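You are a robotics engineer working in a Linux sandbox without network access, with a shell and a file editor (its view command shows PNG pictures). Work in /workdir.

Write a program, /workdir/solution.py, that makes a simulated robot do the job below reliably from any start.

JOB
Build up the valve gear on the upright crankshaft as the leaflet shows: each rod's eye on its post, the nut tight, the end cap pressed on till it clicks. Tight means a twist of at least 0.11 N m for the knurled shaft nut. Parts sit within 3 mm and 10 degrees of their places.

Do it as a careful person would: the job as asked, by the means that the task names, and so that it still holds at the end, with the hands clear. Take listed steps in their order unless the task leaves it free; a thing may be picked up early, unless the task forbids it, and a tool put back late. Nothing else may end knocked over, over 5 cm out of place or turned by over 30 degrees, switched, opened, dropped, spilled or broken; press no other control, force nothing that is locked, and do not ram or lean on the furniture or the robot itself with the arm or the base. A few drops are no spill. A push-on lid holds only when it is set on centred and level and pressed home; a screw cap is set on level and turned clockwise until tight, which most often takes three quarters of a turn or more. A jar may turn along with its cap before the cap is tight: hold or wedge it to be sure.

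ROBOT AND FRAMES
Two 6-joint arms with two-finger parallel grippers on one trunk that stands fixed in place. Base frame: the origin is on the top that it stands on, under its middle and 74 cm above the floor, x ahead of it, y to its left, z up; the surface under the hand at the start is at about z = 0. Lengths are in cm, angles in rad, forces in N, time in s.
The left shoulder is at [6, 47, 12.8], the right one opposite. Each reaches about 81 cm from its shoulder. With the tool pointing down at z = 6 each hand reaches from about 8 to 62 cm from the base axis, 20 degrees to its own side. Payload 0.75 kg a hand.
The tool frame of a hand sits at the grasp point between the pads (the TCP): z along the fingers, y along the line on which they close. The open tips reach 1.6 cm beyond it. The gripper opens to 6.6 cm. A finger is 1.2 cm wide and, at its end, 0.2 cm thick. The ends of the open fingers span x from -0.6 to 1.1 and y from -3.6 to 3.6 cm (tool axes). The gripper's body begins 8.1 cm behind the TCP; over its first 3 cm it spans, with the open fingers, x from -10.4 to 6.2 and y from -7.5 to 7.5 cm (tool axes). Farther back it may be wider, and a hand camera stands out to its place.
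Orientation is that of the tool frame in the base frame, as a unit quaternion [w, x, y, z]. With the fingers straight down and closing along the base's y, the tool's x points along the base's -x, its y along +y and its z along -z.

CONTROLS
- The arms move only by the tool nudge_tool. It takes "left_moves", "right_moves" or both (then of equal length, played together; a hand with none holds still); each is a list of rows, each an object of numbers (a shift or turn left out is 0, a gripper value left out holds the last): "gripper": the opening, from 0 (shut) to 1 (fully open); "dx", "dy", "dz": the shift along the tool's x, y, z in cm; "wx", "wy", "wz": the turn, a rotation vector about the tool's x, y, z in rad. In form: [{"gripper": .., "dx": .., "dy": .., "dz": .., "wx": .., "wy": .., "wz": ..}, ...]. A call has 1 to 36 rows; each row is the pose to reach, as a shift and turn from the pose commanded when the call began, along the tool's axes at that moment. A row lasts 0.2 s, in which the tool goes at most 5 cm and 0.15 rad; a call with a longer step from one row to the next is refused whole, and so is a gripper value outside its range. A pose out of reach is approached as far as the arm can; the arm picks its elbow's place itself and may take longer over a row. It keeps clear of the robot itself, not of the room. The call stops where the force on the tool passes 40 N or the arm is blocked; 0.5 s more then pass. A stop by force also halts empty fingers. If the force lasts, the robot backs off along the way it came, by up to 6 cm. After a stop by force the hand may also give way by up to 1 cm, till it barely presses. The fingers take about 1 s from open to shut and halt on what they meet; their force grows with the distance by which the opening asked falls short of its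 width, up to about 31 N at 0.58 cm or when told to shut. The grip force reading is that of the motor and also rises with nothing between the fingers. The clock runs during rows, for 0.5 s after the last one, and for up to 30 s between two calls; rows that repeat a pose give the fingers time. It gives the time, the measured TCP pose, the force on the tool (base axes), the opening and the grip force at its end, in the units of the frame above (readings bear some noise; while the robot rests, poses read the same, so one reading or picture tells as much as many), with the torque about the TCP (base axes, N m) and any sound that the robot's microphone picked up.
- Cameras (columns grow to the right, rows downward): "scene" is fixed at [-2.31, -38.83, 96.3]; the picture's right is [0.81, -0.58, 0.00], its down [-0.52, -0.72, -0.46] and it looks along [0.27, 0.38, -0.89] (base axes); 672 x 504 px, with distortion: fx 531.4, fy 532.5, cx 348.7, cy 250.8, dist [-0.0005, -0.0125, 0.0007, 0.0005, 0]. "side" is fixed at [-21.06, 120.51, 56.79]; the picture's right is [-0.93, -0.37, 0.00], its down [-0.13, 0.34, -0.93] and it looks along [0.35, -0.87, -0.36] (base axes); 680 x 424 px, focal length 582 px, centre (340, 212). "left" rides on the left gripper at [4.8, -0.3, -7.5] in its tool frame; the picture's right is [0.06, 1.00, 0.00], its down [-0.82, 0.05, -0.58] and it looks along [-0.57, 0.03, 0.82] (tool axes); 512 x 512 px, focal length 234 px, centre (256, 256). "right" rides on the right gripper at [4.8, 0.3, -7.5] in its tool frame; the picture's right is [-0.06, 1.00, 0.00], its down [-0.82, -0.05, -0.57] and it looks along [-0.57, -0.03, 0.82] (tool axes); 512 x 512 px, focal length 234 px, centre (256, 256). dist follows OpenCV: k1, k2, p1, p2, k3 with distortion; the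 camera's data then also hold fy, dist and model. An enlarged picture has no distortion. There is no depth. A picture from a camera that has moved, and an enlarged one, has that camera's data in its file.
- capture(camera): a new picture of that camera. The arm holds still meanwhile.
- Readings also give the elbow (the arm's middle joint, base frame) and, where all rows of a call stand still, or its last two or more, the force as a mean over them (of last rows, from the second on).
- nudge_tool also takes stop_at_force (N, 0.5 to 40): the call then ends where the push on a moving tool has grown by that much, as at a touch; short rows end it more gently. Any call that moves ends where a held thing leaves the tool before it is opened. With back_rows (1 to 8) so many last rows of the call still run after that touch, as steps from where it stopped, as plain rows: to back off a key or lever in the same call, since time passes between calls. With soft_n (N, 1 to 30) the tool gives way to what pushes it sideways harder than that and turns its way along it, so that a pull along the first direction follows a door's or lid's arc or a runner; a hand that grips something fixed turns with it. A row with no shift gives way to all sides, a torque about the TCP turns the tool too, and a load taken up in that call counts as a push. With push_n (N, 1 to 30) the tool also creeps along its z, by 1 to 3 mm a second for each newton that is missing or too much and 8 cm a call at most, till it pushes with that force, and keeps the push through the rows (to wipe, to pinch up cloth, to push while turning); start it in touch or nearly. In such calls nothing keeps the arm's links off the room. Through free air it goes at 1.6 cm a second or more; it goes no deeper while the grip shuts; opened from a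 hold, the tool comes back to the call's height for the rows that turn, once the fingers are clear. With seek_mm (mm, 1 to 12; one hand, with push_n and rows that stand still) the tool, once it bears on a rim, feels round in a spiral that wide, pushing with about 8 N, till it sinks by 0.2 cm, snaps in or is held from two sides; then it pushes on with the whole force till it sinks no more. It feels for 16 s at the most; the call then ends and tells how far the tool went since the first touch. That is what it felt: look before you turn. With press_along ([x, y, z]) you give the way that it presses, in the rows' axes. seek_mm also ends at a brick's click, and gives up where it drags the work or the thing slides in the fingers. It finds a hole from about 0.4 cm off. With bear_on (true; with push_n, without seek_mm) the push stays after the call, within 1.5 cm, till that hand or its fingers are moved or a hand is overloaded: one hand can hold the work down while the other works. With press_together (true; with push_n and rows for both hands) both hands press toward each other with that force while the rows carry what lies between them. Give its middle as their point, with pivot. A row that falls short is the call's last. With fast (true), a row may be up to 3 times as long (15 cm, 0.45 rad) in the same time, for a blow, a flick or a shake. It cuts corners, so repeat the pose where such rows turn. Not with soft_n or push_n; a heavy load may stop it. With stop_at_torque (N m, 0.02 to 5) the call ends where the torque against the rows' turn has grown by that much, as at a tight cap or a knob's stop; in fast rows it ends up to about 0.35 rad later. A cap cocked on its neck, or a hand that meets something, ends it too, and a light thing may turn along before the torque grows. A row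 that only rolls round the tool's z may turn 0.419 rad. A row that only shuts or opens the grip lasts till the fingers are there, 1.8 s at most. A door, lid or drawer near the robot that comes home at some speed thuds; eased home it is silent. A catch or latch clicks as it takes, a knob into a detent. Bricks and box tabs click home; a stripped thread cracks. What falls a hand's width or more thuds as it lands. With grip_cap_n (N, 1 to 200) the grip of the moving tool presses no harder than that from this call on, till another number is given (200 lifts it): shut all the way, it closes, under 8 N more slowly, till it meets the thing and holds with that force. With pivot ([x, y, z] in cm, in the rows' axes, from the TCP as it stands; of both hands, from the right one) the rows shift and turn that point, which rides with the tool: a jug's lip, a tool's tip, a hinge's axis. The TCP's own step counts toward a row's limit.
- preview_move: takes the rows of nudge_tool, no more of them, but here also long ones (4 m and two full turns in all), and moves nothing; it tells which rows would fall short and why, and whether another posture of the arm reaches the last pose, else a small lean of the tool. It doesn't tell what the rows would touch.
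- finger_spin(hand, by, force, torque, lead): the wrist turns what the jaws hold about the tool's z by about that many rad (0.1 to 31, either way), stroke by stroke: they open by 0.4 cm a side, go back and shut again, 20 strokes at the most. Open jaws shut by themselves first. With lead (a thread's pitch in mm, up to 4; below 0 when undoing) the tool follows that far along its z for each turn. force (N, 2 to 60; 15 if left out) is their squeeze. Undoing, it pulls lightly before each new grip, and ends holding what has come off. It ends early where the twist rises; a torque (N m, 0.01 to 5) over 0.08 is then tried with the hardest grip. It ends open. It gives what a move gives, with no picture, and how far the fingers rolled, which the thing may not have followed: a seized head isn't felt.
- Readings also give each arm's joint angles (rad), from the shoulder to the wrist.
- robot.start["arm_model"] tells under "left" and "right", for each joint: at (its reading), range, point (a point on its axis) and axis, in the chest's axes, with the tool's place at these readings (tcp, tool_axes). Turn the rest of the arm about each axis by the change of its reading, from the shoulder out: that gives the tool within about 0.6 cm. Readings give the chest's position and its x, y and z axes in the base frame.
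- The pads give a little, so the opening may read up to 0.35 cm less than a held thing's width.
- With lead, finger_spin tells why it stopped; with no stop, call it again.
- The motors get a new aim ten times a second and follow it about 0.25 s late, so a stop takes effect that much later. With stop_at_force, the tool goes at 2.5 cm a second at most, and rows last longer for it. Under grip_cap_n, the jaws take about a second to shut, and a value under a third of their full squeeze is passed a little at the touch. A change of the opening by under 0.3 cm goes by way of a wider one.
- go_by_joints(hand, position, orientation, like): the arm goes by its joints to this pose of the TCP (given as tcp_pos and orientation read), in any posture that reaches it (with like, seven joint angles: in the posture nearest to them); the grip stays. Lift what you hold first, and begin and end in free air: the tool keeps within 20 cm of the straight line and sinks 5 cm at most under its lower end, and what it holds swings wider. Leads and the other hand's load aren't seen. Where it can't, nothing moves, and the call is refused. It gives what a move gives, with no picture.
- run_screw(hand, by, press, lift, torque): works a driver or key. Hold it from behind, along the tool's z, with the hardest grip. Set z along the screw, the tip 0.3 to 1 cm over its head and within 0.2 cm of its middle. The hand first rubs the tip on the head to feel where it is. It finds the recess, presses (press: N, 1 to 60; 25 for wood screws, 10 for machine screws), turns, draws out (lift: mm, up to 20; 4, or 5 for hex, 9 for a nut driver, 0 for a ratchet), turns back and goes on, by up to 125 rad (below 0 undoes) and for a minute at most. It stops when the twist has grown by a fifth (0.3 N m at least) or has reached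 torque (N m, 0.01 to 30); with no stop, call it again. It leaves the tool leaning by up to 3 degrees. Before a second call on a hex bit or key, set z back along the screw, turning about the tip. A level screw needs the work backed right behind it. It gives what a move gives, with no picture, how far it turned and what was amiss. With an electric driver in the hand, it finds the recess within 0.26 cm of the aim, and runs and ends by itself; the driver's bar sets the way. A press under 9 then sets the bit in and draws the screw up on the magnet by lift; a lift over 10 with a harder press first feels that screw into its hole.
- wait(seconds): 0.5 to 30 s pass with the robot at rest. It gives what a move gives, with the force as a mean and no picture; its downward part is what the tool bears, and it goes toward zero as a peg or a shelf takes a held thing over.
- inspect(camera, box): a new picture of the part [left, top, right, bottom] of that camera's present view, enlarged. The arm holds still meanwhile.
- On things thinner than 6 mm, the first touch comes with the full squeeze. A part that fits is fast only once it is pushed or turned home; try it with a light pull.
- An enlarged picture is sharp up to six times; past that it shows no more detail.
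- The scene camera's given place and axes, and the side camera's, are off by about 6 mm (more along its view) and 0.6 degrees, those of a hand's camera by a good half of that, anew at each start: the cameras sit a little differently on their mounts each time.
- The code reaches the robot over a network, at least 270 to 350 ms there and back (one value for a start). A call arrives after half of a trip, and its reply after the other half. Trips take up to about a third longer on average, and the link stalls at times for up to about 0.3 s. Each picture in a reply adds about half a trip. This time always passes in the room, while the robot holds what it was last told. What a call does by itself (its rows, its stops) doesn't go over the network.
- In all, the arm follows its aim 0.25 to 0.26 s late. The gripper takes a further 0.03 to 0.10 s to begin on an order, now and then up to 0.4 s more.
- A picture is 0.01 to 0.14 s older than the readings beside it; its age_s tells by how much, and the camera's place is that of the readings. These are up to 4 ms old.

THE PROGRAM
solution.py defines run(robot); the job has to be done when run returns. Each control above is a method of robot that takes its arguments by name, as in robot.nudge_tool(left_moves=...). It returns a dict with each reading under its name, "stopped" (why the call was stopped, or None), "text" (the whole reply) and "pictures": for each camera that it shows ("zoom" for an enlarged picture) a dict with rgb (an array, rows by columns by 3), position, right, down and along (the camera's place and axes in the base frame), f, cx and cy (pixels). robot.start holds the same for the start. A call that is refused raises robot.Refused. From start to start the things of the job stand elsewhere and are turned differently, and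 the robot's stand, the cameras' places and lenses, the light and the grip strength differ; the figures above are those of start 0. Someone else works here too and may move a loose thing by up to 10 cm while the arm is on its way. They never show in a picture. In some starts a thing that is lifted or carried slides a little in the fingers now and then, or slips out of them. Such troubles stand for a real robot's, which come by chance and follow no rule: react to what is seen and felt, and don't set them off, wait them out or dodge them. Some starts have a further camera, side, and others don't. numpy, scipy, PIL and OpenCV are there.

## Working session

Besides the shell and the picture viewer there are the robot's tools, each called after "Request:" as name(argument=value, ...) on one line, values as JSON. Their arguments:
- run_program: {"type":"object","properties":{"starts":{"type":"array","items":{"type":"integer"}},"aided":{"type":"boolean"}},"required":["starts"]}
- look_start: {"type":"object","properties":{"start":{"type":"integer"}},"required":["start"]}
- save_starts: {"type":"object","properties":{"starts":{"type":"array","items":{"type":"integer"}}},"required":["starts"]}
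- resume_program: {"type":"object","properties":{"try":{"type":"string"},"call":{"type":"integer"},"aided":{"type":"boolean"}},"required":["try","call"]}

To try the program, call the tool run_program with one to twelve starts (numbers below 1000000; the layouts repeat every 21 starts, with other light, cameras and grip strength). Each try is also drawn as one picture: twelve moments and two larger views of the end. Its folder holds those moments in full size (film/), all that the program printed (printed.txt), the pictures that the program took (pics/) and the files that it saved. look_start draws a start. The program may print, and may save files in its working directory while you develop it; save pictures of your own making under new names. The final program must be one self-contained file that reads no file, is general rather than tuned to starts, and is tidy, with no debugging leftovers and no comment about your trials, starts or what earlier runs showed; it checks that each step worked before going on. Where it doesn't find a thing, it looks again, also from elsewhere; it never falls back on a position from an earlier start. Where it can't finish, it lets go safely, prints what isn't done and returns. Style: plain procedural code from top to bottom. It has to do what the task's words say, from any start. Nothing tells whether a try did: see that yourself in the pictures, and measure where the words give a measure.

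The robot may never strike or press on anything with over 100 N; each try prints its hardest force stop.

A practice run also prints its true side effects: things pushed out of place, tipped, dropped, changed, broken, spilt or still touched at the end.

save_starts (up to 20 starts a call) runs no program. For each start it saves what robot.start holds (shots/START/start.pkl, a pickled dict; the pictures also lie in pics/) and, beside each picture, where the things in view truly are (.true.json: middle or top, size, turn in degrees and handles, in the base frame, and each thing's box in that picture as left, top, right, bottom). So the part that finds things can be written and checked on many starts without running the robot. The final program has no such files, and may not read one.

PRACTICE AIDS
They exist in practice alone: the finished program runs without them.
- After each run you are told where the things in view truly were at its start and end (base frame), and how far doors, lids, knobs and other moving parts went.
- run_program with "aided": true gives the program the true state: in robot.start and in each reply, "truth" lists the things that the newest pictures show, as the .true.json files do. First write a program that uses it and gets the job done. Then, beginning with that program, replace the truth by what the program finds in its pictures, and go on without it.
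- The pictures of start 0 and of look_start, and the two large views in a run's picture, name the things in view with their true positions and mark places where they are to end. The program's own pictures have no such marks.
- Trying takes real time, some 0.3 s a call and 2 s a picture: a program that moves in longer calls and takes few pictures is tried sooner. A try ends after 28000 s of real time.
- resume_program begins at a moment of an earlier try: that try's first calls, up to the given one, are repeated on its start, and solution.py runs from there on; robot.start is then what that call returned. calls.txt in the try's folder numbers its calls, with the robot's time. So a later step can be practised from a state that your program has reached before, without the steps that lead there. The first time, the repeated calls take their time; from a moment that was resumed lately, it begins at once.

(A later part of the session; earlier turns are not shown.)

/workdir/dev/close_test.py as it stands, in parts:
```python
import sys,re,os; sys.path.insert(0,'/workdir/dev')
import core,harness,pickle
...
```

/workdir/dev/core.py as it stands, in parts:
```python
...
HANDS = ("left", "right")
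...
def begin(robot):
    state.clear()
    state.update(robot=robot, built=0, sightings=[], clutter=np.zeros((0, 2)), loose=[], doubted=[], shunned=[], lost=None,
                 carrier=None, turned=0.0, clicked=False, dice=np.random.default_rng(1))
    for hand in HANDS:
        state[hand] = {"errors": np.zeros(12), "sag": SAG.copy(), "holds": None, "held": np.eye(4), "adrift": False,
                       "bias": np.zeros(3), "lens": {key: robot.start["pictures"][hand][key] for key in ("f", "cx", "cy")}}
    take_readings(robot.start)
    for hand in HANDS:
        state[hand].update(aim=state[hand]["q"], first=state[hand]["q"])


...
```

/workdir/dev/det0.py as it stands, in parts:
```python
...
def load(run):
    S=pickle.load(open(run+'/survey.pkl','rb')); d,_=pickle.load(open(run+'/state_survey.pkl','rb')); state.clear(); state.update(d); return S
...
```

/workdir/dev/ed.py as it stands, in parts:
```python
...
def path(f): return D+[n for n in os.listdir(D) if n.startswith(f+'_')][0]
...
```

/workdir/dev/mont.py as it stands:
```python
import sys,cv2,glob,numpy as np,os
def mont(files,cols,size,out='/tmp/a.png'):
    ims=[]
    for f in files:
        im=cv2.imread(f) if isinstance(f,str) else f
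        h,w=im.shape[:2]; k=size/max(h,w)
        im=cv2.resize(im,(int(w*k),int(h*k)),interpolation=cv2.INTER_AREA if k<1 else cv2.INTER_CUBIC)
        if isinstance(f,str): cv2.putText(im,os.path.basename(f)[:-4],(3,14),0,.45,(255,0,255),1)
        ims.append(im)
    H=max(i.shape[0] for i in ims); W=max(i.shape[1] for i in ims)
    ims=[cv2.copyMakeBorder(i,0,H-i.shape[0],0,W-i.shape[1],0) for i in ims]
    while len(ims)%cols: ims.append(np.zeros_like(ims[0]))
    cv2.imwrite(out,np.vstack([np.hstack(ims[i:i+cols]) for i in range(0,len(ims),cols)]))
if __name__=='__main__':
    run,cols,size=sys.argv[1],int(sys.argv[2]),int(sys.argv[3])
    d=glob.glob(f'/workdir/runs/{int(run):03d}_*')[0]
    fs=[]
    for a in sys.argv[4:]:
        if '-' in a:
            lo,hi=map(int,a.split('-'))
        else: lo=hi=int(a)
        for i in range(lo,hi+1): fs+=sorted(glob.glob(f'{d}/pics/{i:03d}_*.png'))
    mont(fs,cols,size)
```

Request:
run_program(starts=[1,2,3,5,7,8], aided=true)

```text
start 1: the program ran to its end; ended at 999 s after 628 calls; force stops 0; side effects: none; picture: runs/016_start1/film.png
truly, at the start (base frame, cm): bronze bearing bush middle [53.9, 15.4, 0.6], turned 16.0 degrees; bright eccentric sheave middle [15.1, 24.7, 0.6], turned -87.0 degrees; bronze strap rod middle [31.7, 21.6, 0.9], turned -25.0 degrees; black eccentric sheave middle [47.8, 9.7, 0.6], turned -19.0 degrees; bronze strap rod middle [35.0, 33.7, 0.9], turned -90.0 degrees; flanged steel collar middle [14.6, -33.2, 0.6], turned -149.0 degrees; brass pump sheave middle [28.7, -11.7, 1.0], turned 71.0 degrees; green pump rod middle [42.0, 34.4, 0.9], turned -90.0 degrees; flanged steel collar middle [44.4, 2.3, 0.6], turned -114.0 degrees; solid flywheel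 middle [42.2, -39.5, 0.7], turned -123.0 degrees; black drive coupling middle [43.6, -12.4, 0.9], turned -72.0 degrees; knurled shaft nut middle [18.6, -2.5, 0.6], turned -101.0 degrees; domed end cap middle [48.5, -15.8, 0.8], turned -169.0 degrees; crankshaft stand middle [30.5, 4.5, 9.8], turned -90.0 degrees; shallow grey tray middle [35.0, -21.5, 0.7], turned -90.0 degrees; shallow red tray middle [35.0, 30.5, 0.7], turned -90.0 degrees
truly, at the end (base frame, cm): bronze bearing bush middle [29.0, 4.5, 8.6], turned 39.0 degrees; bright eccentric sheave middle [29.0, 4.9, 9.8], turned -90.0 degrees; bronze strap rod middle [29.0, 7.9, 9.9], turned 90.0 degrees; black eccentric sheave middle [29.0, 4.1, 11.0], turned -90.0 degrees; bronze strap rod middle [29.0, 1.1, 11.1], turned -90.0 degrees; flanged steel collar middle [29.0, 4.5, 12.2], turned -125.0 degrees; brass pump sheave middle [29.4, 4.5, 13.3], turned -90.0 degrees; green pump rod middle [31.8, 4.5, 13.4], turned 0.0 degrees; flanged steel collar middle [29.0, 4.5, 14.5], turned 109.0 degrees; solid flywheel middle [29.0, 4.5, 15.7], turned -90.0 degrees; black drive coupling middle [29.0, 4.5, 16.9], turned -90.0 degrees; knurled shaft nut middle [29.0, 4.5, 18.1], turned -151.0 degrees; domed end cap middle [29.0, 4.5, 19.7], turned -161.0 degrees; shallow red tray middle [35.0, 30.5, 0.7], turned -90.0 degrees; yellow duster middle [56.2, 37.5, 1.9], its own corners [[65.4, 43.7, 1.5], [64.6, 33.0, 0.3], [45.4, 31.5, 0.6], [60.3, 47.5, 1.5]], 30% lying open; blue sock middle [40.0, 52.0, 0.3], its own corners (two of the hem, then the upper outer ends) [[21.9, 56.3, 0.6], [39.3, 43.5, 0.2], [59.4, 53.4, 0.3], [55.6, 60.0, 0.6]], the middle of its top edge [37.2, 53.1, 0.2], 100% lying open
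wall 1982 cpu 77

start 2: the program ran to its end; ended at 1106 s after 668 calls; force stops 0; side effects: none; picture: runs/016_start2/film.png
truly, at the start (base frame, cm): bronze bearing bush middle [19.1, 12.9, 0.6], turned 67.0 degrees; bright eccentric sheave middle [42.9, 0.3, 0.6], turned -156.0 degrees; bronze strap rod middle [43.2, 14.7, 0.5], turned -83.0 degrees; black eccentric sheave middle [26.8, 27.0, 1.0], turned 142.0 degrees; bronze strap rod middle [29.7, 37.8, 0.9], turned 23.0 degrees; flanged steel collar middle [28.9, -16.8, 1.0], turned -149.0 degrees; brass pump sheave middle [34.9, -23.8, 1.0], turned 117.0 degrees; green pump rod middle [42.1, 37.6, 0.9], turned -90.0 degrees; flanged steel collar middle [43.9, -24.7, 1.0], turned -69.0 degrees; solid flywheel middle [18.7, 3.8, 0.7], turned -98.0 degrees; black drive coupling middle [36.7, -35.1, 0.5], turned -62.0 degrees; knurled shaft nut middle [11.6, -8.5, 0.6], turned -97.0 degrees; domed end cap middle [17.2, -4.5, 0.8], turned -74.0 degrees; crankshaft stand middle [30.5, 9.5, 9.8], turned -90.0 degrees; shallow grey tray middle [35.0, -16.5, 0.7], turned -90.0 degrees; shallow red tray middle [35.0, 33.8, 0.7], turned -90.0 degrees
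truly, at the end (base frame, cm): bronze bearing bush middle [29.0, 9.5, 8.6], turned 82.0 degrees; bright eccentric sheave middle [29.0, 9.9, 9.8], turned -91.0 degrees; bronze strap rod middle [29.0, 6.1, 11.1], turned -90.0 degrees; bronze strap rod middle [29.0, 12.9, 9.9], turned 90.0 degrees; flanged steel collar middle [29.0, 9.5, 14.5], turned -85.0 degrees; brass pump sheave middle [29.4, 9.5, 13.3], turned -90.0 degrees; green pump rod middle [31.7, 9.5, 13.4], turned 0.0 degrees; flanged steel collar middle [29.0, 9.5, 12.2], turned -72.0 degrees; solid flywheel middle [29.0, 9.5, 15.7], turned -90.0 degrees; black drive coupling middle [29.0, 9.5, 16.9], turned -90.0 degrees; knurled shaft nut middle [29.0, 9.5, 18.1], turned -67.0 degrees; domed end cap middle [29.0, 9.5, 19.7], turned -55.0 degrees; shallow red tray middle [35.0, 33.8, 0.8], turned -90.0 degrees; yellow duster middle [56.1, 42.4, 1.9], its own corners [[65.4, 48.7, 1.5], [64.6, 38.0, 0.3], [45.4, 36.5, 0.7], [60.3, 52.5, 1.5]], 31% lying open; blue sock middle [40.0, 57.0, 0.3], its own corners (two of the hem, then the upper outer ends) [[21.9, 61.3, 0.6], [39.3, 48.5, 0.2], [59.4, 58.4, 0.3], [55.6, 65.0, 0.6]], the middle of its top edge [37.2, 58.1, 0.2], 100% lying open; shallow grey tray middle [35.0, -16.5, 0.7], turned -90.0 degrees
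wall 2153 cpu 79

start 3: the program ran to its end; ended at 1793 s after 1049 calls; force stops 2, the hardest at 40 N; side effects: none; picture: runs/016_start3/film.png
truly, at the start (base frame, cm): bronze bearing bush middle [48.0, 16.0, 0.6], turned 158.0 degrees; bright eccentric sheave middle [26.4, 40.9, 1.0], turned -152.0 degrees; bronze strap rod middle [18.6, 27.5, 0.5], turned 172.0 degrees; black eccentric sheave middle [45.8, 7.6, 0.6], turned -36.0 degrees; bronze strap rod middle [35.0, 38.7, 0.9], turned -90.0 degrees; flanged steel collar middle [18.5, 1.1, 0.6], turned -107.0 degrees; brass pump sheave middle [30.0, -30.3, 0.6], turned 105.0 degrees; green pump rod middle [42.0, 39.4, 0.9], turned -90.0 degrees; flanged steel collar middle [46.7, 0.7, 0.6], turned 103.0 degrees; solid flywheel middle [14.8, -19.9, 0.7], turned 0.0 degrees; black drive coupling middle [48.2, -17.1, 0.5], turned -174.0 degrees; knurled shaft nut middle [24.9, -23.6, 1.0], turned 57.0 degrees; domed end cap middle [25.8, -7.0, 1.2], turned -90.0 degrees; shallow grey tray middle [35.0, -16.5, 0.7], turned -90.0 degrees; crankshaft stand middle [30.5, 9.5, 9.8], turned -90.0 degrees; valve gear leaflet middle [61.0, -9.5, 13.3], turned -90.0 degrees
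truly, at the end (base frame, cm): bronze bearing bush middle [29.1, 9.6, 8.6], turned -173.0 degrees; bright eccentric sheave middle [29.0, 10.0, 9.8], turned -90.0 degrees; bronze strap rod middle [29.0, 13.0, 9.9], turned 90.0 degrees; black eccentric sheave middle [29.1, 9.1, 11.0], turned -90.0 degrees; bronze strap rod middle [29.1, 6.1, 11.1], turned -90.0 degrees; flanged steel collar middle [29.1, 9.6, 12.2], turned -21.0 degrees; brass pump sheave middle [29.4, 9.6, 13.3], turned -90.0 degrees; green pump rod middle [31.8, 9.5, 13.4], turned 0.0 degrees; flanged steel collar middle [29.0, 9.5, 14.5], turned -90.0 degrees; solid flywheel middle [29.0, 9.6, 15.7], turned -89.0 degrees; black drive coupling middle [29.0, 9.6, 16.9], turned -89.0 degrees; knurled shaft nut middle [43.8, -5.5, 1.5], turned 74.0 degrees; domed end cap middle [26.7, -2.0, 1.2], turned -88.0 degrees; shallow red tray middle [35.0, 35.5, 0.7], turned -90.0 degrees; yellow duster middle [56.2, 42.4, 1.9], its own corners [[65.4, 48.7, 1.5], [64.7, 38.0, 0.3], [45.4, 36.5, 0.6], [60.3, 52.4, 1.5]], 30% lying open; blue sock middle [40.0, 56.9, 0.3], its own corners (two of the hem, then the upper outer ends) [[21.9, 61.3, 0.6], [39.4, 48.5, 0.2], [59.4, 58.4, 0.3], [55.7, 65.0, 0.6]], the middle of its top edge [37.2, 58.1, 0.2], 100% lying open
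wall 2825 cpu 404

start 5: the program ran to its end; ended at 1092 s after 680 calls; force stops 0; side effects: none; picture: runs/016_start5/film.png
truly, at the start (base frame, cm): bronze bearing bush middle [42.7, 19.6, 0.6], turned 87.0 degrees; bright eccentric sheave middle [56.3, 20.1, 0.6], turned 88.0 degrees; bronze strap rod middle [27.8, 34.9, 0.9], turned 80.0 degrees; black eccentric sheave middle [18.0, 24.6, 0.6], turned 141.0 degrees; bronze strap rod middle [35.0, 38.7, 0.9], turned -90.0 degrees; flanged steel collar middle [17.2, -21.3, 0.6], turned -116.0 degrees; brass pump sheave middle [46.3, 5.6, 0.6], turned 74.0 degrees; green pump rod middle [42.0, 39.4, 0.9], turned -90.0 degrees; flanged steel collar middle [36.9, -30.6, 0.6], turned -76.0 degrees; solid flywheel middle [44.8, 13.5, 0.7], turned 174.0 degrees; black drive coupling middle [43.4, -19.5, 0.9], turned -11.0 degrees; knurled shaft nut middle [18.8, -35.4, 0.6], turned 1.0 degrees; domed end cap middle [25.4, -21.8, 1.2], turned -160.0 degrees; shallow red tray middle [35.0, 35.5, 0.7], turned -90.0 degrees; shallow grey tray middle [35.0, -16.5, 0.7], turned -90.0 degrees; crankshaft stand middle [30.5, 9.5, 9.8], turned -90.0 degrees
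truly, at the end (base frame, cm): bronze bearing bush middle [29.0, 9.5, 8.6], turned 128.0 degrees; bright eccentric sheave middle [29.0, 9.9, 9.8], turned -91.0 degrees; bronze strap rod middle [29.0, 13.0, 9.9], turned 90.0 degrees; black eccentric sheave middle [29.0, 9.1, 11.0], turned -90.0 degrees; bronze strap rod middle [29.0, 6.0, 11.1], turned -90.0 degrees; flanged steel collar middle [29.0, 9.5, 12.2], turned -94.0 degrees; brass pump sheave middle [29.4, 9.5, 13.3], turned -91.0 degrees; green pump rod middle [31.7, 9.5, 13.4], turned 0.0 degrees; flanged steel collar middle [29.0, 9.5, 14.5], turned -51.0 degrees; solid flywheel middle [29.0, 9.5, 15.7], turned -90.0 degrees; black drive coupling middle [29.0, 9.5, 16.9], turned -90.0 degrees; knurled shaft nut middle [29.0, 9.5, 18.1], turned 63.0 degrees; domed end cap middle [29.0, 9.5, 19.7], turned -141.0 degrees; shallow red tray middle [35.0, 35.5, 0.7], turned -90.0 degrees; yellow duster middle [56.2, 42.5, 1.9], its own corners [[65.4, 48.7, 1.5], [64.6, 38.0, 0.3], [45.4, 36.5, 0.6], [60.3, 52.5, 1.5]], 30% lying open; blue sock middle [40.0, 57.0, 0.3], its own corners (two of the hem, then the upper outer ends) [[21.9, 61.3, 0.6], [39.3, 48.5, 0.2], [59.4, 58.4, 0.3], [55.6, 65.0, 0.6]], the middle of its top edge [37.2, 58.1, 0.2], 100% lying open
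wall 2173 cpu 79

start 7: the program ran to its end; ended at 924 s after 573 calls; force stops 0; side effects: none; picture: runs/016_start7/film.png
truly, at the start (base frame, cm): bronze bearing bush middle [15.2, 5.2, 0.6], turned 35.0 degrees; bright eccentric sheave middle [45.3, 11.4, 0.6], turned -48.0 degrees; bronze strap rod middle [12.4, 15.9, 0.5], turned -171.0 degrees; black eccentric sheave middle [38.3, 27.4, 1.0], turned 85.0 degrees; bronze strap rod middle [29.5, 36.4, 0.9], turned -110.0 degrees; flanged steel collar middle [35.5, -11.4, 1.0], turned 145.0 degrees; brass pump sheave middle [45.2, 1.6, 0.6], turned -148.0 degrees; green pump rod middle [42.0, 39.4, 0.9], turned -90.0 degrees; flanged steel collar middle [42.5, -33.3, 0.6], turned -110.0 degrees; solid flywheel middle [29.4, -25.3, 1.1], turned -7.0 degrees; black drive coupling middle [25.9, -33.2, 0.5], turned -138.0 degrees; knurled shaft nut middle [12.4, -2.1, 0.6], turned 135.0 degrees; domed end cap middle [39.3, -23.2, 1.2], turned 151.0 degrees; crankshaft stand middle [30.5, 9.5, 9.8], turned -90.0 degrees; shallow grey tray middle [35.0, -16.5, 0.7], turned -90.0 degrees; shallow red tray middle [35.0, 35.5, 0.7], turned -90.0 degrees
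truly, at the end (base frame, cm): bronze bearing bush middle [29.0, 9.5, 8.6], turned 83.0 degrees; bright eccentric sheave middle [29.0, 9.9, 9.8], turned -89.0 degrees; bronze strap rod middle [29.0, 6.1, 11.1], turned -89.0 degrees; black eccentric sheave middle [29.0, 9.1, 11.0], turned -90.0 degrees; bronze strap rod middle [29.0, 13.0, 9.9], turned 90.0 degrees; flanged steel collar middle [29.0, 9.5, 14.5], turned -71.0 degrees; brass pump sheave middle [29.4, 9.5, 13.3], turned -89.0 degrees; green pump rod middle [31.7, 9.5, 13.4], turned 0.0 degrees; flanged steel collar middle [29.0, 9.5, 12.2], turned 57.0 degrees; solid flywheel middle [29.0, 9.5, 15.7], turned -90.0 degrees; black drive coupling middle [29.0, 9.5, 16.9], turned -90.0 degrees; knurled shaft nut middle [29.0, 9.5, 18.1], turned -6.0 degrees; domed end cap middle [29.0, 9.5, 19.7], turned 175.0 degrees; shallow red tray middle [35.0, 35.5, 0.7], turned -90.0 degrees; yellow duster middle [56.2, 42.5, 1.9], its own corners [[65.4, 48.7, 1.5], [64.6, 38.0, 0.3], [45.4, 36.5, 0.6], [60.3, 52.5, 1.5]], 30% lying open; blue sock middle [40.0, 57.0, 0.3], its own corners (two of the hem, then the upper outer ends) [[21.9, 61.3, 0.6], [39.3, 48.5, 0.2], [59.4, 58.4, 0.3], [55.6, 65.0, 0.6]], the middle of its top edge [37.2, 58.1, 0.2], 100% lying open
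wall 1948 cpu 59

start 8: the program ran to its end; ended at 942 s after 593 calls; force stops 0; side effects: none; picture: runs/016_start8/film.png
truly, at the start (base frame, cm): bronze bearing bush middle [42.2, 8.5, 0.6], turned -108.0 degrees; bright eccentric sheave middle [14.4, 30.4, 0.6], turned -15.0 degrees; bronze strap rod middle [18.7, 15.8, 0.5], turned 99.0 degrees; black eccentric sheave middle [55.3, 20.8, 0.6], turned -90.0 degrees; bronze strap rod middle [44.2, 16.6, 0.5], turned -92.0 degrees; flanged steel collar middle [35.1, -19.6, 1.0], turned 170.0 degrees; brass pump sheave middle [20.2, -4.1, 0.6], turned 179.0 degrees; green pump rod middle [39.4, 38.2, 0.9], turned 61.0 degrees; flanged steel collar middle [28.0, -16.7, 1.0], turned -97.0 degrees; solid flywheel middle [31.4, -32.0, 0.7], turned 65.0 degrees; black drive coupling middle [46.0, 1.4, 0.5], turned 119.0 degrees; knurled shaft nut middle [41.4, -23.7, 1.0], turned 119.0 degrees; domed end cap middle [13.7, -6.8, 0.8], turned -80.0 degrees; crankshaft stand middle [30.5, 9.5, 9.8], turned -90.0 degrees; shallow grey tray middle [36.1, -16.2, 0.7], turned -87.0 degrees; shallow red tray middle [35.0, 35.5, 0.7], turned -90.0 degrees
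truly, at the end (base frame, cm): bronze bearing bush middle [29.0, 9.5, 8.6], turned -126.0 degrees; bright eccentric sheave middle [29.0, 9.9, 9.8], turned -89.0 degrees; bronze strap rod middle [29.0, 6.1, 11.1], turned -90.0 degrees; black eccentric sheave middle [29.0, 9.1, 11.0], turned -91.0 degrees; bronze strap rod middle [29.0, 12.9, 9.9], turned 90.0 degrees; flanged steel collar middle [29.0, 9.5, 12.2], turned -168.0 degrees; brass pump sheave middle [29.4, 9.5, 13.3], turned -92.0 degrees; green pump rod middle [31.8, 9.5, 13.4], turned 0.0 degrees; flanged steel collar middle [29.0, 9.5, 14.5], turned -75.0 degrees; solid flywheel middle [29.0, 9.5, 15.7], turned -90.0 degrees; black drive coupling middle [29.0, 9.5, 16.9], turned -90.0 degrees; knurled shaft nut middle [29.0, 9.5, 18.1], turned 86.0 degrees; domed end cap middle [29.0, 9.5, 19.7], turned -96.0 degrees; shallow red tray middle [35.0, 35.5, 0.7], turned -90.0 degrees; yellow duster middle [56.2, 42.4, 1.9], its own corners [[65.4, 48.7, 1.5], [64.7, 38.0, 0.3], [45.4, 36.5, 0.6], [60.3, 52.4, 1.5]], 30% lying open; blue sock middle [40.0, 56.9, 0.3], its own corners (two of the hem, then the upper outer ends) [[21.9, 61.3, 0.6], [39.4, 48.5, 0.2], [59.4, 58.4, 0.3], [55.7, 65.0, 0.6]], the middle of its top edge [37.2, 58.1, 0.2], 100% lying open
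wall 1837 cpu 66
```

```bash
cd /workdir; for s in 1 2 3 5 7 8; do echo "== $s"; grep -E "TROUBLE|LOST|MOVED|REFUSED|Not done|shaft |Traceback" runs/016_start$s/out.txt | cut -c1-250; done
```

```text
== 1
[369] TROUBLE there is no way to take the flywheel
[383] TROUBLE there is no way to take the flywheel
[397] TROUBLE there is no way to take the flywheel
== 2
[211] TROUBLE the fingers did not close on the collar
[222] TROUBLE the fingers did not close on the collar
[230] TROUBLE the fingers did not close on the collar
[347] TROUBLE the fingers did not close on the collar
[356] TROUBLE the fingers did not close on the collar
[365] TROUBLE the fingers did not close on the collar
[373] TROUBLE the fingers did not close on the collar
[432] TROUBLE the left arm was stopped: stopped (left hand): the held thing left the tool; the commanded pose is now the measured one
[434] LOST flywheel [13.967  6.029 23.394] 0.0 [([12.1, 1.8, 0.7], -102.0, 0)]
[469] TROUBLE the fingers did not close on the coupling
[478] TROUBLE the fingers did not close on the coupling
== 3
[200] TROUBLE the right arm was stopped: stopped in row 3 (right hand): the force on the tool passed its limit at 40 N (the readings are from after the stop); the commanded pose is now the measured one
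[218] TROUBLE there is no way to take the brass sheave
[430] TROUBLE the right arm was stopped: stopped (right hand): the force on the tool passed its limit at 40 N (the readings are from after the stop); the commanded pose is now the measured one
[432] LOST nut [ 26.043 -17.229   6.268] 0.0 [([43.8, -5.5, 1.5], 74.0, 90)]
[511] TROUBLE the nut is not found
[579] TROUBLE the nut is not found
[646] TROUBLE the nut is not found
[713] TROUBLE the nut is not found
[780] TROUBLE the nut is not found
[847] TROUBLE the nut is not found
[914] TROUBLE the nut is not found
[981] TROUBLE the nut is not found
[1048] TROUBLE the nut is not found
[1048] Not done, because the nut is not found: nut, cap.
== 5
[66] TROUBLE the fingers did not close on the bush
[72] TROUBLE the bush is not where it was seen
[216] TROUBLE there is no way to take the collar
[231] TROUBLE there is no way to take the collar
[282] REFUSED it found no way there; nothing moved
[286] STAND MOVED 0.812258085429791 [28.907  9.365  0.   ] 0.023297980314697635
== 7
[380] TROUBLE the coupling is not where it was seen
== 8
[63] TROUBLE the fingers did not close on the bush
[69] TROUBLE the bush is not where it was seen
[87] TROUBLE there is no way to take the bush
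[102] TROUBLE there is no way to take the bush
```

```bash
cd /workdir; for s in 1 2 5 7 8; do echo "== $s"; grep -E "stroke|steps|tight|push|seat nut|seat cap|width 2.1" runs/016_start$s/out.txt | cut -c1-220; done
```

```text
== 1
[184] width 2.1 25.0
[203] width 2.1 24.5
[300] width 2.1 24.9
[479] width 2.11 24.8
[491] seat nut 0.58 [ 0.024 -0.052  0.066 -0.007 -0.002 -0.   ]
[499] stroke 5.8 0.026 [ 0.007 -0.039 18.266]
[505] stroke 11.5 0.014 [-0.016 -0.001 18.055]
[511] stroke 17.2 0.021 [-0.011 -0.004 18.046]
[520] stroke 23.0 0.027 [ 0.012 -0.032 17.826]
[528] stroke 28.7 0.053 [ 0.013 -0.029 17.796]
[557] steps 34.5 [ 0.    0.03  0.05  0.09  0.05  0.04  0.03  0.04  0.03 -0.02  0.03  0.05 -0.03  0.02  0.02  0.06  0.01  0.07  0.03  0.03  0.04  0.02  0.05] [ 0.089 -0.08  17.485]
[579] tight 38.4 [0.02 0.   0.02 0.06 0.02 0.02 0.09 0.02 0.05 0.03 0.06 0.07 0.1  0.1  0.2  0.2  0.23] [ 0.057  0.155 17.646]
[582] seat nut 0.58 [-0.08   0.052  0.177  0.027  0.023  0.   ]
[622] push [-0.001 -0.115  0.179] [7.5, -12.0, 8.8] None
[623] push [ 0.004 -0.106  0.163] [5.6, -10.4, 9.8] None
[624] push [ 0.031 -0.118  0.041] [-1.6, 4.5, 8.4] snap
[626] seat cap 0.81 [ 0.027 -0.082  0.052  0.009  0.004 -0.   ]
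== 2
[534] width 2.14 29.9
[551] seat nut 0.54 [0.017 0.017 0.025 0.003 0.004 0.   ]
[556] stroke 5.8 0.037 [ 0.05  -0.032 18.385]
[563] stroke 11.5 0.001 [ 0.052 -0.042 18.019]
[569] stroke 17.2 0.061 [-0.016 -0.032 18.182]
[575] stroke 23.0 -0.000 [ 0.007 -0.021 18.004]
[583] stroke 28.7 0.050 [ 0.019 -0.048 17.626]
[610] steps 34.5 [ 0.08  0.06  0.05  0.07 -0.    0.07  0.04  0.01  0.03  0.    0.04  0.06  0.05  0.06  0.06  0.07  0.02  0.05  0.05  0.05  0.04  0.01  0.03] [ 0.036 -0.048 17.815]
[627] steps 36.7 [ 0.09  0.08  0.08  0.06  0.05  0.06  0.03  0.07 -0.  ] [ 0.2   -0.122 17.644]
[641] tight 37.9 [0.07 0.1  0.15 0.15 0.15 0.18 0.17 0.2 ] [ 0.284  0.125 17.538]
[644] seat nut 0.56 [-0.031  0.102  0.103  0.014  0.008 -0.   ]
[662] push [ 0.053 -0.005  0.176] [4.7, -8.5, 6.0] None
[663] push [ 0.048 -0.031  0.052] [-1.1, 0.2, 10.3] snap
[665] seat cap 0.80 [ 0.011  0.001  0.046  0.005  0.003 -0.   ]
== 5
[508] width 2.14 32.9
[528] width 2.11 33.0
[540] seat nut 0.50 [ 0.135  0.181  0.073  0.01  -0.004  0.   ]
[546] stroke 5.7 -0.026 [-0.064  0.147 18.059]
[553] stroke 11.5 0.075 [-0.043  0.181 18.118]
[562] stroke 17.2 -0.001 [-0.099  0.22  17.963]
[568] stroke 23.0 -0.008 [-0.054  0.166 17.92 ]
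[577] stroke 28.7 0.032 [-0.087  0.225 17.772]
[607] steps 34.5 [ 0.07  0.06  0.02  0.03  0.04  0.05  0.04  0.04  0.07 -0.    0.    0.03  0.04  0.03  0.03  0.05  0.05  0.02  0.04  0.03  0.04  0.02  0.02] [-0.092  0.234 17.609]
[632] tight 38.2 [0.   0.02 0.06 0.05 0.01 0.02 0.04 0.04 0.04 0.06 0.03 0.04 0.11 0.21 0.16 0.23 0.27] [-0.018  0.372 17.505]
[635] seat nut 0.50 [-0.16   0.234  0.114  0.01   0.013  0.001]
[674] push [-0.121  0.126  0.189] [5.3, -8.7, 6.5] None
[675] push [-0.069  0.146  0.051] [-0.3, -1.7, 11.7] snap
[677] seat cap 0.79 [-0.05   0.153  0.034  0.009 -0.006 -0.001]
== 7
[435] width 2.15 33.1
[448] seat nut 0.59 [-0.008 -0.073  0.067 -0.012  0.001 -0.   ]
[454] stroke 5.8 0.080 [ 0.041 -0.029 18.112]
[459] stroke 11.5 0.071 [ 0.002 -0.009 18.022]
[464] stroke 17.3 0.014 [ 0.018 -0.016 17.972]
[470] stroke 23.0 0.025 [-0.005  0.004 17.955]
[478] stroke 28.8 0.055 [ 0.036 -0.045 17.718]
[510] steps 34.5 [-0.01  0.05  0.03  0.06  0.04  0.07  0.01  0.01  0.03  0.05  0.04  0.01  0.02  0.02  0.02  0.05  0.05  0.03  0.02  0.02  0.04  0.06  0.05] [-0.038  0.043 17.499]
[530] tight 38.0 [ 0.03  0.05  0.06  0.02  0.03 -0.    0.05  0.04  0.01  0.04  0.02  0.09  0.17  0.26  0.24  0.26] [-0.013 -0.023 17.465]
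[533] seat nut 0.57 [-0.075  0.12   0.127  0.014  0.012 -0.   ]
[567] push [-0.     0.026  0.161] [6.2, -8.7, 6.8] None
[568] push [-0.016 -0.005  0.025] [0.9, -2.5, 14.2] snap
[570] seat cap 0.79 [-0.013  0.03   0.063  0.009  0.004  0.008]
== 8
[452] width 2.12 32.5
[471] width 2.12 32.9
[484] seat nut 0.56 [-0.028 -0.017  0.058 -0.004  0.009  0.   ]
[491] stroke 5.7 0.020 [ 0.037 -0.056 18.126]
[498] stroke 11.5 0.001 [ 0.033 -0.035 17.969]
[504] stroke 17.2 0.041 [-0.049  0.049 17.903]
[509] stroke 23.0 0.041 [-0.009 -0.    17.86 ]
[515] stroke 28.7 0.054 [ 0.052 -0.087 17.611]
[543] steps 34.5 [ 0.01 -0.    0.03  0.06  0.    0.01  0.07  0.03  0.05  0.06  0.    0.03  0.03  0.02  0.03  0.01  0.    0.04  0.03  0.05  0.03  0.01  0.02] [-0.015 -0.004 17.672]
[565] tight 38.0 [ 0.03 -0.    0.03  0.03  0.04  0.01  0.03  0.05  0.03  0.06  0.02  0.05  0.16  0.19  0.24  0.22] [ 0.006  0.016 17.503]
[568] seat nut 0.53 [-0.006  0.011  0.101 -0.002 -0.016 -0.001]
[587] push [ 0.032 -0.042  0.192] [5.9, -10.6, 5.2] None
[588] push [ 0.022 -0.083  0.065] [-0.5, -0.8, 10.0] snap
[590] seat cap 0.79 [ 0.055 -0.049  0.078  0.005  0.004 -0.001]
```

```bash
cd /workdir; show(){ awk -F'[][]' -v a=$2 -v b=$3 '$2>=a && $2<=b' runs/016_start$1/out.txt | cut -c1-200; echo; }; show 1 355 410; show 2 200 245; show 2 420 490; show 3 180 235; show 3 415 435; show 5 265 300
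```

```text
[357] look flywheel 0.94 [-0.164 -0.184 -0.029  0.    -0.002 -0.008]
[359] look flywheel 0.92 [ 0.038  0.001 -0.029 -0.001  0.005  0.012]
[361] look flywheel 0.92 [-0.014  0.001  0.006 -0.001 -0.001 -0.021]
[363] look flywheel 0.92 [-0.013  0.016 -0.002  0.001  0.007  0.032]
[365] look flywheel 0.92 [-0.02  -0.03   0.008 -0.002  0.    -0.016]
[367] look flywheel 0.92 [ 0.039 -0.003 -0.02   0.     0.007  0.008]
[369] look flywheel 0.92 [-0.038 -0.022  0.042 -0.001  0.    -0.002]
[369] TROUBLE there is no way to take the flywheel
[371] look flywheel 0.92 [ 0.044  0.04  -0.008 -0.     0.004  0.005]
[373] look flywheel 0.92 [-0.032 -0.032 -0.027 -0.001  0.    -0.005]
[375] look flywheel 0.92 [0.006 0.023 0.017 0.001 0.007 0.002]
[377] look flywheel 0.92 [-0.007 -0.01   0.001 -0.001 -0.    -0.021]
[379] look flywheel 0.92 [ 0.053  0.008 -0.011 -0.001  0.004  0.012]
[381] look flywheel 0.92 [-0.05  -0.006  0.018 -0.001 -0.    -0.001]
[383] look flywheel 0.92 [ 0.053  0.025 -0.039  0.002  0.005  0.006]
[383] TROUBLE there is no way to take the flywheel
[385] look flywheel 0.92 [-0.003 -0.014  0.015 -0.    -0.001 -0.012]
[387] look flywheel 0.92 [0.004 0.013 0.006 0.001 0.005 0.023]
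[389] look flywheel 0.92 [-0.054 -0.012  0.01  -0.001 -0.    -0.035]
[391] look flywheel 0.92 [ 0.034 -0.005 -0.02   0.001  0.005  0.036]
[393] look flywheel 0.92 [-0.024 -0.025  0.002 -0.002 -0.001 -0.04 ]
[395] look flywheel 0.92 [ 0.023  0.003 -0.025 -0.     0.006  0.002]
[397] look flywheel 0.92 [-0.065  0.116  0.025  0.002  0.     0.01 ]
[397] TROUBLE there is no way to take the flywheel
[399] look flywheel 0.92 [ 0.092 -0.069  0.011  0.     0.004  0.017]
[399] take flywheel left direct True [13.815  3.82  -0.049] lean 0.00
[403] at grasp [ 0.002 -0.069  0.06 ]
[404] width 5.66 24.6
[409] held flywheel 0.85 [-0.03  -0.022  0.002  0.002  0.005 -0.   ]
[410] stand  0.83 [-0.052  0.038  0.029  0.     0.003  0.003]

[200] peck 11.799999999999999 [0 0 0] [-0.076  0.05  10.872] [-1.3, 3.1, 0.0]
[201] bottom [ 0.028  0.021 -0.071] [3.5, -6.7, 5.7]
[203] seat bronze rod 0.82 [-0.052  0.011 -0.012 -0.012  0.01   0.003]
[204] DONE 4 bronze rod
[204] CHECKPOINT step5 call 204 t 345.9
[208] look collar 0.64 [ 0.347  0.081  0.386 -0.026  0.023  0.001]
[208] take collar right direct False [ 43.906 -24.078   0.559] lean 0.00
[210] at grasp [ 0.022 -0.055 -0.007]
[211] width 0.0 23.8
[211] TROUBLE the fingers did not close on the collar
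[217] look collar 0.75 [-0.633  1.222  0.039 -0.044 -0.001  0.   ]
[217] take collar right direct False [ 28.617 -16.106   0.675] lean 0.00
[221] at grasp [-0.003 -0.024  0.012]
[222] width 0.0 23.5
[222] TROUBLE the fingers did not close on the collar
[227] look collar 0.64 [ 0.311 -0.371 -0.034 -0.031  0.012  0.002]
[227] take collar right direct False [ 28.926 -16.478   0.641] lean 0.00
[229] at grasp [ 0.025 -0.086 -0.039]
[230] width 0.0 23.1
[230] TROUBLE the fingers did not close on the collar
[235] look collar 0.64 [-0.162  0.361 -0.081 -0.035  0.02   0.   ]
[235] take collar right direct False [ 43.744 -23.718   0.477] lean 0.00
[237] at grasp [ 0.047  0.057 -0.032]
[238] width 2.07 30.3
[240] held collar 0.79 [ 0.044  0.258  0.088 -0.045  0.019  0.001]
[242] held collar 0.81 [-0.001  0.002  0.005  0.002 -0.001  0.001]
[244] set down at [ 9.964 -1.915  0.101] 0.00440407302222531

[423] look flywheel 0.88 [-0.004 -0.024  0.048 -0.002  0.004 -0.028]
[426] look flywheel 0.92 [ 0.05  -0.013  0.052  0.001 -0.003  0.045]
[426] take flywheel left direct True [17.756  3.509 -0.048] lean 0.00
[429] at grasp [ 0.06   0.097 -0.032]
[430] width 5.64 29.9
[432] TROUBLE the left arm was stopped: stopped (left hand): the held thing left the tool; the commanded pose is now the measured one
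[434] LOST flywheel [13.967  6.029 23.394] 0.0 [([12.1, 1.8, 0.7], -102.0, 0)]
[441] look flywheel 0.93 [ 0.002 -0.077  0.043  0.004  0.005 -0.093]
[441] take flywheel left direct True [10.98   1.55  -0.049] lean 0.00
[444] at grasp [ 0.053 -0.063  0.118]
[445] width 5.64 30.0
[449] held flywheel 0.83 [ 0.02   0.041 -0.114 -0.001  0.004 -0.005]
[450] stand  0.84 [-0.107  0.09   0.069  0.002 -0.     0.001]
[453] peck 19.65 [0 0 0] [ 0.015 -0.167 19.027] [-0.5, 2.7, -0.4]
[458] peck 17.1 [0 0 0] [-0.006 -0.047 16.305] [-3.7, 6.3, -3.3]
[460] bottom [ 0.024 -0.023 -0.078] [5.8, -7.7, 3.3]
[462] seat flywheel 0.83 [ 0.032 -0.026 -0.094 -0.001  0.002  0.001]
[463] DONE 9 flywheel
[463] CHECKPOINT step10 call 463 t 774.6
[466] look coupling 0.85 [ 0.527 -0.015  0.085 -0.002  0.013  0.021]
[466] take coupling right direct False [ 36.956 -35.078   0.436] lean 0.00
[468] at grasp [-0.014  0.029 -0.05 ]
[469] width 0.0 21.6
[469] TROUBLE the fingers did not close on the coupling
[475] look coupling 0.87 [-0.026  0.88  -0.048 -0.016  0.019 -0.008]
[475] take coupling right direct False [ 36.517 -34.315   0.389] lean 0.00
[477] at grasp [ 0.087 -0.019 -0.002]
[478] width 0.0 23.5
[478] TROUBLE the fingers did not close on the coupling
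[484] look coupling 0.85 [ 0.718 -0.95  -0.044 -0.005  0.018  0.017]
[486] look coupling 0.87 [-0.041  0.538 -0.018 -0.008  0.017  0.004]
[486] take coupling right direct False [ 37.3   -34.368   0.326] lean 0.00
[488] at grasp [-0.004  0.008 -0.087]
[489] width 2.87 30.2

[183] peck 17.1 [0 0 0] [ 0.022 -0.107 16.523] [-2.4, 3.2, 2.4]
[186] bottom [ 0.029 -0.074 -0.135] [1.2, -3.3, 13.7]
[188] seat collar 0.83 [-0.049 -0.05  -0.117 -0.004  0.001  0.   ]
[189] DONE 5 collar
[189] CHECKPOINT step6 call 189 t 317.4
[197] look brass sheave 0.76 [ 0.001 -0.002 -0.002 -0.003 -0.003  0.004]
[197] take brass sheave right direct False [ 30.392 -30.217  -0.071] lean 0.00
[200] TROUBLE the right arm was stopped: stopped in row 3 (right hand): the force on the tool passed its limit at 40 N (the readings are from after the stop); the commanded pose is now the measured on
[206] look brass sheave 0.87 [-0. -0. -0. -0.  0.  0.]
[208] look brass sheave 0.63 [ 0.001 -0.001  0.001 -0.001 -0.001  0.001]
[210] look brass sheave 0.86 [-0.    -0.001 -0.    -0.     0.     0.   ]
[212] look brass sheave 0.65 [ 0.    -0.001  0.    -0.    -0.     0.001]
[214] look brass sheave 0.86 [-0.    -0.001 -0.    -0.     0.     0.   ]
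[216] look brass sheave 0.66 [ 0.001 -0.001 -0.001 -0.001 -0.001  0.002]
[218] look brass sheave 0.86 [-0. -0. -0. -0.  0.  0.]
[218] TROUBLE there is no way to take the brass sheave
[220] look brass sheave 0.83 [-0.    -0.    -0.001 -0.     0.     0.   ]
[220] take brass sheave right direct False [ 30.434 -30.23   -0.081] lean 0.00
[226] at grasp [ 0.164 -0.114  0.084]
[227] width 2.69 32.9
[229] held brass sheave 0.79 [ 0.046 -0.18  -0.047  0.018  0.013 -0.001]
[232] held brass sheave 0.83 [ 0.    -0.007 -0.001 -0.004 -0.003 -0.001]
[234] set down at [13.469  0.144 -0.032] 0.007375914930618336

[415] bottom [-0.01  -0.1   -0.039] [3.8, -6.5, 5.7]
[417] seat coupling 0.84 [-0.043 -0.031 -0.066  0.008  0.007  0.02 ]
[418] DONE 10 coupling
[418] CHECKPOINT step11 call 418 t 694.8
[423] look nut 0.82 [0.176 0.096 0.097 0.005 0.002 0.   ]
[423] take nut right direct False [ 24.973 -23.558   0.422] lean 0.00
[426] at grasp [0.059 0.009 0.041]
[427] width 2.48 33.3
[429] held nut 0.58 [ 0.18   0.056 -0.032  0.009 -0.026 -0.   ]
[430] TROUBLE the right arm was stopped: stopped (right hand): the force on the tool passed its limit at 40 N (the readings are from after the stop); the commanded pose is now the measured one
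[432] LOST nut [ 26.043 -17.229   6.268] 0.0 [([43.8, -5.5, 1.5], 74.0, 90)]

[268] peck 17.1 [0 0 0] [-0.007 -0.152 16.468] [-0.2, 0.7, 3.0]
[271] bottom [ 0.028 -0.125 -0.135] [1.7, -2.8, 12.0]
[273] seat collar 0.80 [-0.035 -0.098 -0.105 -0.002 -0.008 -0.   ]
[274] DONE 5 collar
[274] CHECKPOINT step6 call 274 t 454.7
[278] look brass sheave 0.78 [ 0.     0.001 -0.001  0.    -0.    -0.001]
[278] take brass sheave left direct True [46.578  5.905 -0.026] lean 0.00
[280] at grasp [ 0.024  0.089 -0.121]
[281] width 2.7 32.6
[282] REFUSED it found no way there; nothing moved
[285] held brass sheave 0.80 [ 0.062 -0.016  0.153 -0.007  0.001 -0.006]
[286] stand  0.81 [ 0.054 -0.301  0.055 -0.004 -0.     0.004]
[286] STAND MOVED 0.812258085429791 [28.907  9.365  0.   ] 0.023297980314697635
[288] held brass sheave 0.80 [-0.001 -0.001  0.001 -0.002  0.001  0.   ]
[289] stand  0.82 [-0.017  0.211  0.035  0.001  0.003 -0.001]
[292] peck 19.65 [0 0 0] [ 0.037 -0.023 18.624] [3.9, -6.1, 3.2]
[296] peck 17.1 [0 0 0] [ 0.006  0.109 17.063] [-4.9, 10.1, 7.4]
[298] held brass sheave 0.79 [-0.006  0.003  0.01   0.01   0.013  0.013]
[300] peck 17.1 [0 0 0] [-0.019  0.084 17.083] [-4.6, 9.2, 8.4]
```

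```bash
cd /workdir; sed -n '196,202p;426,433p' runs/016_start3/calls.txt | cut -c1-420; sed -n '279,288p' runs/016_start5/calls.txt | cut -c1-300; ls runs/016_start3/film runs/016_start3/notes | head -60
```

```text
196 329.6 s go_by_joints
197 329.9 s inspect
198 333.0 s nudge_tool
199 334.8 s nudge_tool
200 336.4 s nudge_tool
201 338.1 s nudge_tool
202 339.1 s go_by_joints
426 708.5 s nudge_tool
427 709.7 s nudge_tool
428 711.7 s nudge_tool
429 712.0 s inspect
430 714.4 s go_by_joints
431 716.8 s nudge_tool
432 717.1 s capture
433 718.5 s nudge_tool
279 462.6 s nudge_tool
280 464.4 s nudge_tool
281 465.6 s nudge_tool
282 467.7 s nudge_tool
283 474.5 s nudge_tool
284 475.7 s go_by_joints
285 476.0 s inspect
286 476.6 s capture
287 477.8 s go_by_joints
288 478.1 s inspect
runs/016_start3/film:
00_0s.png
01_52s.png
02_101s.png
03_182s.png
04_284s.png
05_438s.png
06_637s.png
07_757s.png
08_939s.png
09_1224s.png
10_1511s.png
11_1793s.png

runs/016_start3/notes:
0028_survey.jpg
0030_survey.jpg
0032_survey.jpg
0034_survey.jpg
0036_survey.jpg
0038_survey.jpg
0041_survey.jpg
0043_survey.jpg
0045_survey.jpg
0047_survey.jpg
0049_survey.jpg
0051_survey.jpg
0053_survey.jpg
0055_survey.jpg
0057_survey.jpg
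0059_look.jpg
0066_held.jpg
0067_stand.jpg
0076_seat.jpg
0081_look.jpg
0089_held.jpg
0090_stand.jpg
0101_seat.jpg
0105_look.jpg
0112_held.jpg
0113_stand.jpg
0115_held.jpg
0119_seat.jpg
0124_look.jpg
0133_held.jpg
0134_stand.jpg
0144_seat.jpg
0148_look.jpg
0155_held.jpg
0156_stand.jpg
0158_held.jpg
0164_seat.jpg
0169_look.jpg
0176_held.jpg
0177_stand.jpg
0188_seat.jpg
0193_survey.jpg
0195_survey.jpg
0197_look.jpg
0206_look.jpg
```

```bash
cd /workdir; python3 - <<'EOF'
import sys; sys.path.insert(0,'/workdir/dev')
import mont,glob,pickle,numpy as np,harness
from core import *
np.set_printoptions(precision=3,suppress=True,linewidth=200)
for s in (1,2,3,5,7,8):
    d,_=pickle.load(open(f'runs/016_start{s}/state_step0.pkl','rb'))
    print(s,[(h[0],q is None) for h,q,_,_ in d['sightings']].__repr__().replace("False","s").replace("True","F").replace("'","").replace(" ",""))
    for h in HANDS: print('   ',h,d[h]['errors'])
L=harness.load('runs/016_start3')
for n,name,k,r in L:
    if n in (197,198,199,200,201,202,425,426,427,428,430,431) and 'right_tcp_pos' in r: print(n,name,r['right_tcp_pos'],r['right_ft_force'],r['right_joint angles'],r['right_elbow'],r['right_grip_width'],r.get('heard'), k if name=='go_by_joints' else '')
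N='runs/016_start3/notes/'
mont.mont(['runs/016_start3/film/00_0s.png',N+'0195_survey.jpg',N+'0197_look.jpg',N+'0206_look.jpg',N+'0208_look.jpg',N+'0423_look.jpg',N+'0429_held.jpg',glob.glob('runs/016_start3/film/07*')[0]],4,480)
EOF
```

```text
1 [(l,s),(l,s),(l,s),(l,s),(l,s),(l,s),(l,F),(r,s),(r,s),(r,s),(r,s),(r,s),(r,F)]
    left [-0.017 -0.003  0.008  0.03  -0.016  0.05   0.167 -0.108 -0.261 -0.008 -0.001 -0.001]
    right [-0.014 -0.002 -0.005  0.036 -0.013  0.042  0.446  0.138 -0.511  0.    -0.002  0.002]
2 [(l,s),(l,s),(l,s),(l,s),(l,s),(l,s),(l,F),(r,s),(r,s),(r,s),(r,s),(r,s)]
    left [ 0.002 -0.001  0.001  0.026  0.026  0.035  0.037  0.096 -0.021  0.007  0.003 -0.001]
    right [ 0.029  0.023 -0.014 -0.022  0.008  0.017 -0.483  0.326 -0.777  0.005  0.015  0.   ]
3 [(l,s),(l,s),(l,s),(l,s),(l,s),(l,s),(l,F),(r,s),(r,s),(r,s),(r,s),(r,s),(r,F)]
    left [-0.017 -0.007  0.01   0.038  0.002  0.048 -0.24  -0.052  0.131  0.     0.004 -0.002]
    right [ 0.002  0.     0.002 -0.001 -0.004 -0.036  0.084 -0.018  0.053  0.005 -0.    -0.001]
5 [(l,s),(l,s),(l,s),(l,s),(l,s),(l,s),(l,F),(r,s),(r,s),(r,s),(r,s),(r,s),(r,F)]
    left [-0.028 -0.004  0.001  0.043  0.036 -0.007 -0.034 -0.011  0.148 -0.001 -0.008  0.001]
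    right [-0.01  -0.009  0.017  0.052 -0.023  0.053 -0.425 -0.066  0.402  0.002 -0.001  0.   ]
7 [(l,s),(l,s),(l,s),(l,s),(l,s),(l,s),(l,F),(r,s),(r,s),(r,s),(r,s),(r,s),(r,F)]
    left [ 0.02   0.007 -0.007 -0.06   0.023  0.019  0.054 -0.137 -0.765 -0.002 -0.007  0.001]
    right [ 0.006  0.009 -0.008 -0.013  0.012 -0.009 -0.48   0.432  0.124 -0.003  0.002 -0.001]
8 [(l,s),(l,s),(l,s),(l,s),(l,s),(l,s),(l,F),(r,s),(r,s),(r,s),(r,s),(r,s),(r,F)]
    left [ 0.004  0.003 -0.004 -0.009  0.026  0.006  0.211 -0.301 -0.038  0.005  0.005 -0.   ]
    right [-0.008 -0.001 -0.003  0.019  0.026 -0.057 -0.485 -0.328  0.188  0.002  0.001 -0.   ]
198 nudge_tool [30.31, -30.34, 3.73] [1.0, 0.3, 2.8] [0.599, 0.009, 0.0, 2.25, 0.005, 0.881, 0.723] [11.1, -43.5, 42.72] 4.0 None 
199 nudge_tool [30.38, -30.25, 2.87] [-8.3, -6.2, 33.7] [0.602, 0.03, 0.0, 2.26, 0.002, 0.843, 0.71] [11.6, -43.11, 42.6] 3.87 None 
200 nudge_tool [30.46, -30.28, 2.92] [2.5, 0.2, 3.0] [0.599, 0.03, 0.0, 2.258, 0.0, 0.845, 0.688] [11.7, -43.09, 42.6] 4.13 None 
201 nudge_tool [30.43, -30.18, 2.91] [0.6, 0.5, 1.6] [0.602, 0.03, 0.0, 2.258, 0.002, 0.841, 0.691] [11.62, -43.1, 42.61] 3.82 None 
202 go_by_joints [30.43, -30.18, 2.91] [-2.0, -2.0, 2.0] [0.602, 0.03, 0.0, 2.258, 0.002, 0.841, 0.691] [11.62, -43.1, 42.61] 3.82 None {'hand': 'right', 'position': [30.772889220425412, -29.944076027402836, 3.235109671933003], 'like': [0.6027318329535177, 0.021736506069803027, 0.0, 2.255170845645191, 0.0004643451566700081, 0.8346749207290267, 0.6924531943995615], 'orientation': [0.01186157081269777, 0.04499371718159048, 0.9988745647840258, 0.009190885678841928]}
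425 nudge_tool [25.05, -23.56, 2.53] [0.3, 1.4, 3.2] [0.887, 0.059, 0.0, 2.236, 0.003, 0.845, 2.302] [10.89, -41.01, 42.4] 3.47 None 
426 nudge_tool [25.06, -23.58, 2.46] [-1.8, -1.9, 0.6] [0.887, 0.061, 0.0, 2.236, 0.002, 0.843, 2.302] [10.89, -41.01, 42.4] 3.47 None 
427 nudge_tool [25.06, -23.68, 2.46] [-0.3, -1.5, -3.7] [0.883, 0.061, 0.0, 2.236, 0.005, 0.848, 2.309] [10.89, -41.01, 42.4] 2.48 None 
428 nudge_tool [25.06, -23.71, 7.58] [1.5, 0.7, -8.6] [0.881, -0.049, 0.0, 2.162, 0.007, 1.031, 2.323] [8.89, -43.51, 43.1] 2.46 None 
430 go_by_joints [25.88, -17.39, 8.29] [4.3, 5.2, -1.2] [0.981, 0.054, 0.0, 2.012, -0.003, 0.99, 2.316] [10.19, -40.69, 42.4] 2.0 None {'hand': 'right', 'position': [20.703631233398887, 0.4324220494526072, 10.811734451004579], 'like': [1.2709779564495671, 0.2907732356559612, 0.0, 1.6328202651609094, -0.002576007785129156, 0.8514109257712063, 2.3252599823176423], 'orientation': [-0.03999919027455731, 0.4940685079244155, 0.8501017420439607, 0.17782970063671868]}
431 nudge_tool [25.8, -17.48, 8.28] [3.0, 4.2, -3.1] [0.981, 0.052, 0.0, 2.014, -0.002, 0.991, 2.316] [10.2, -40.8, 42.5] 0.0 None 
```

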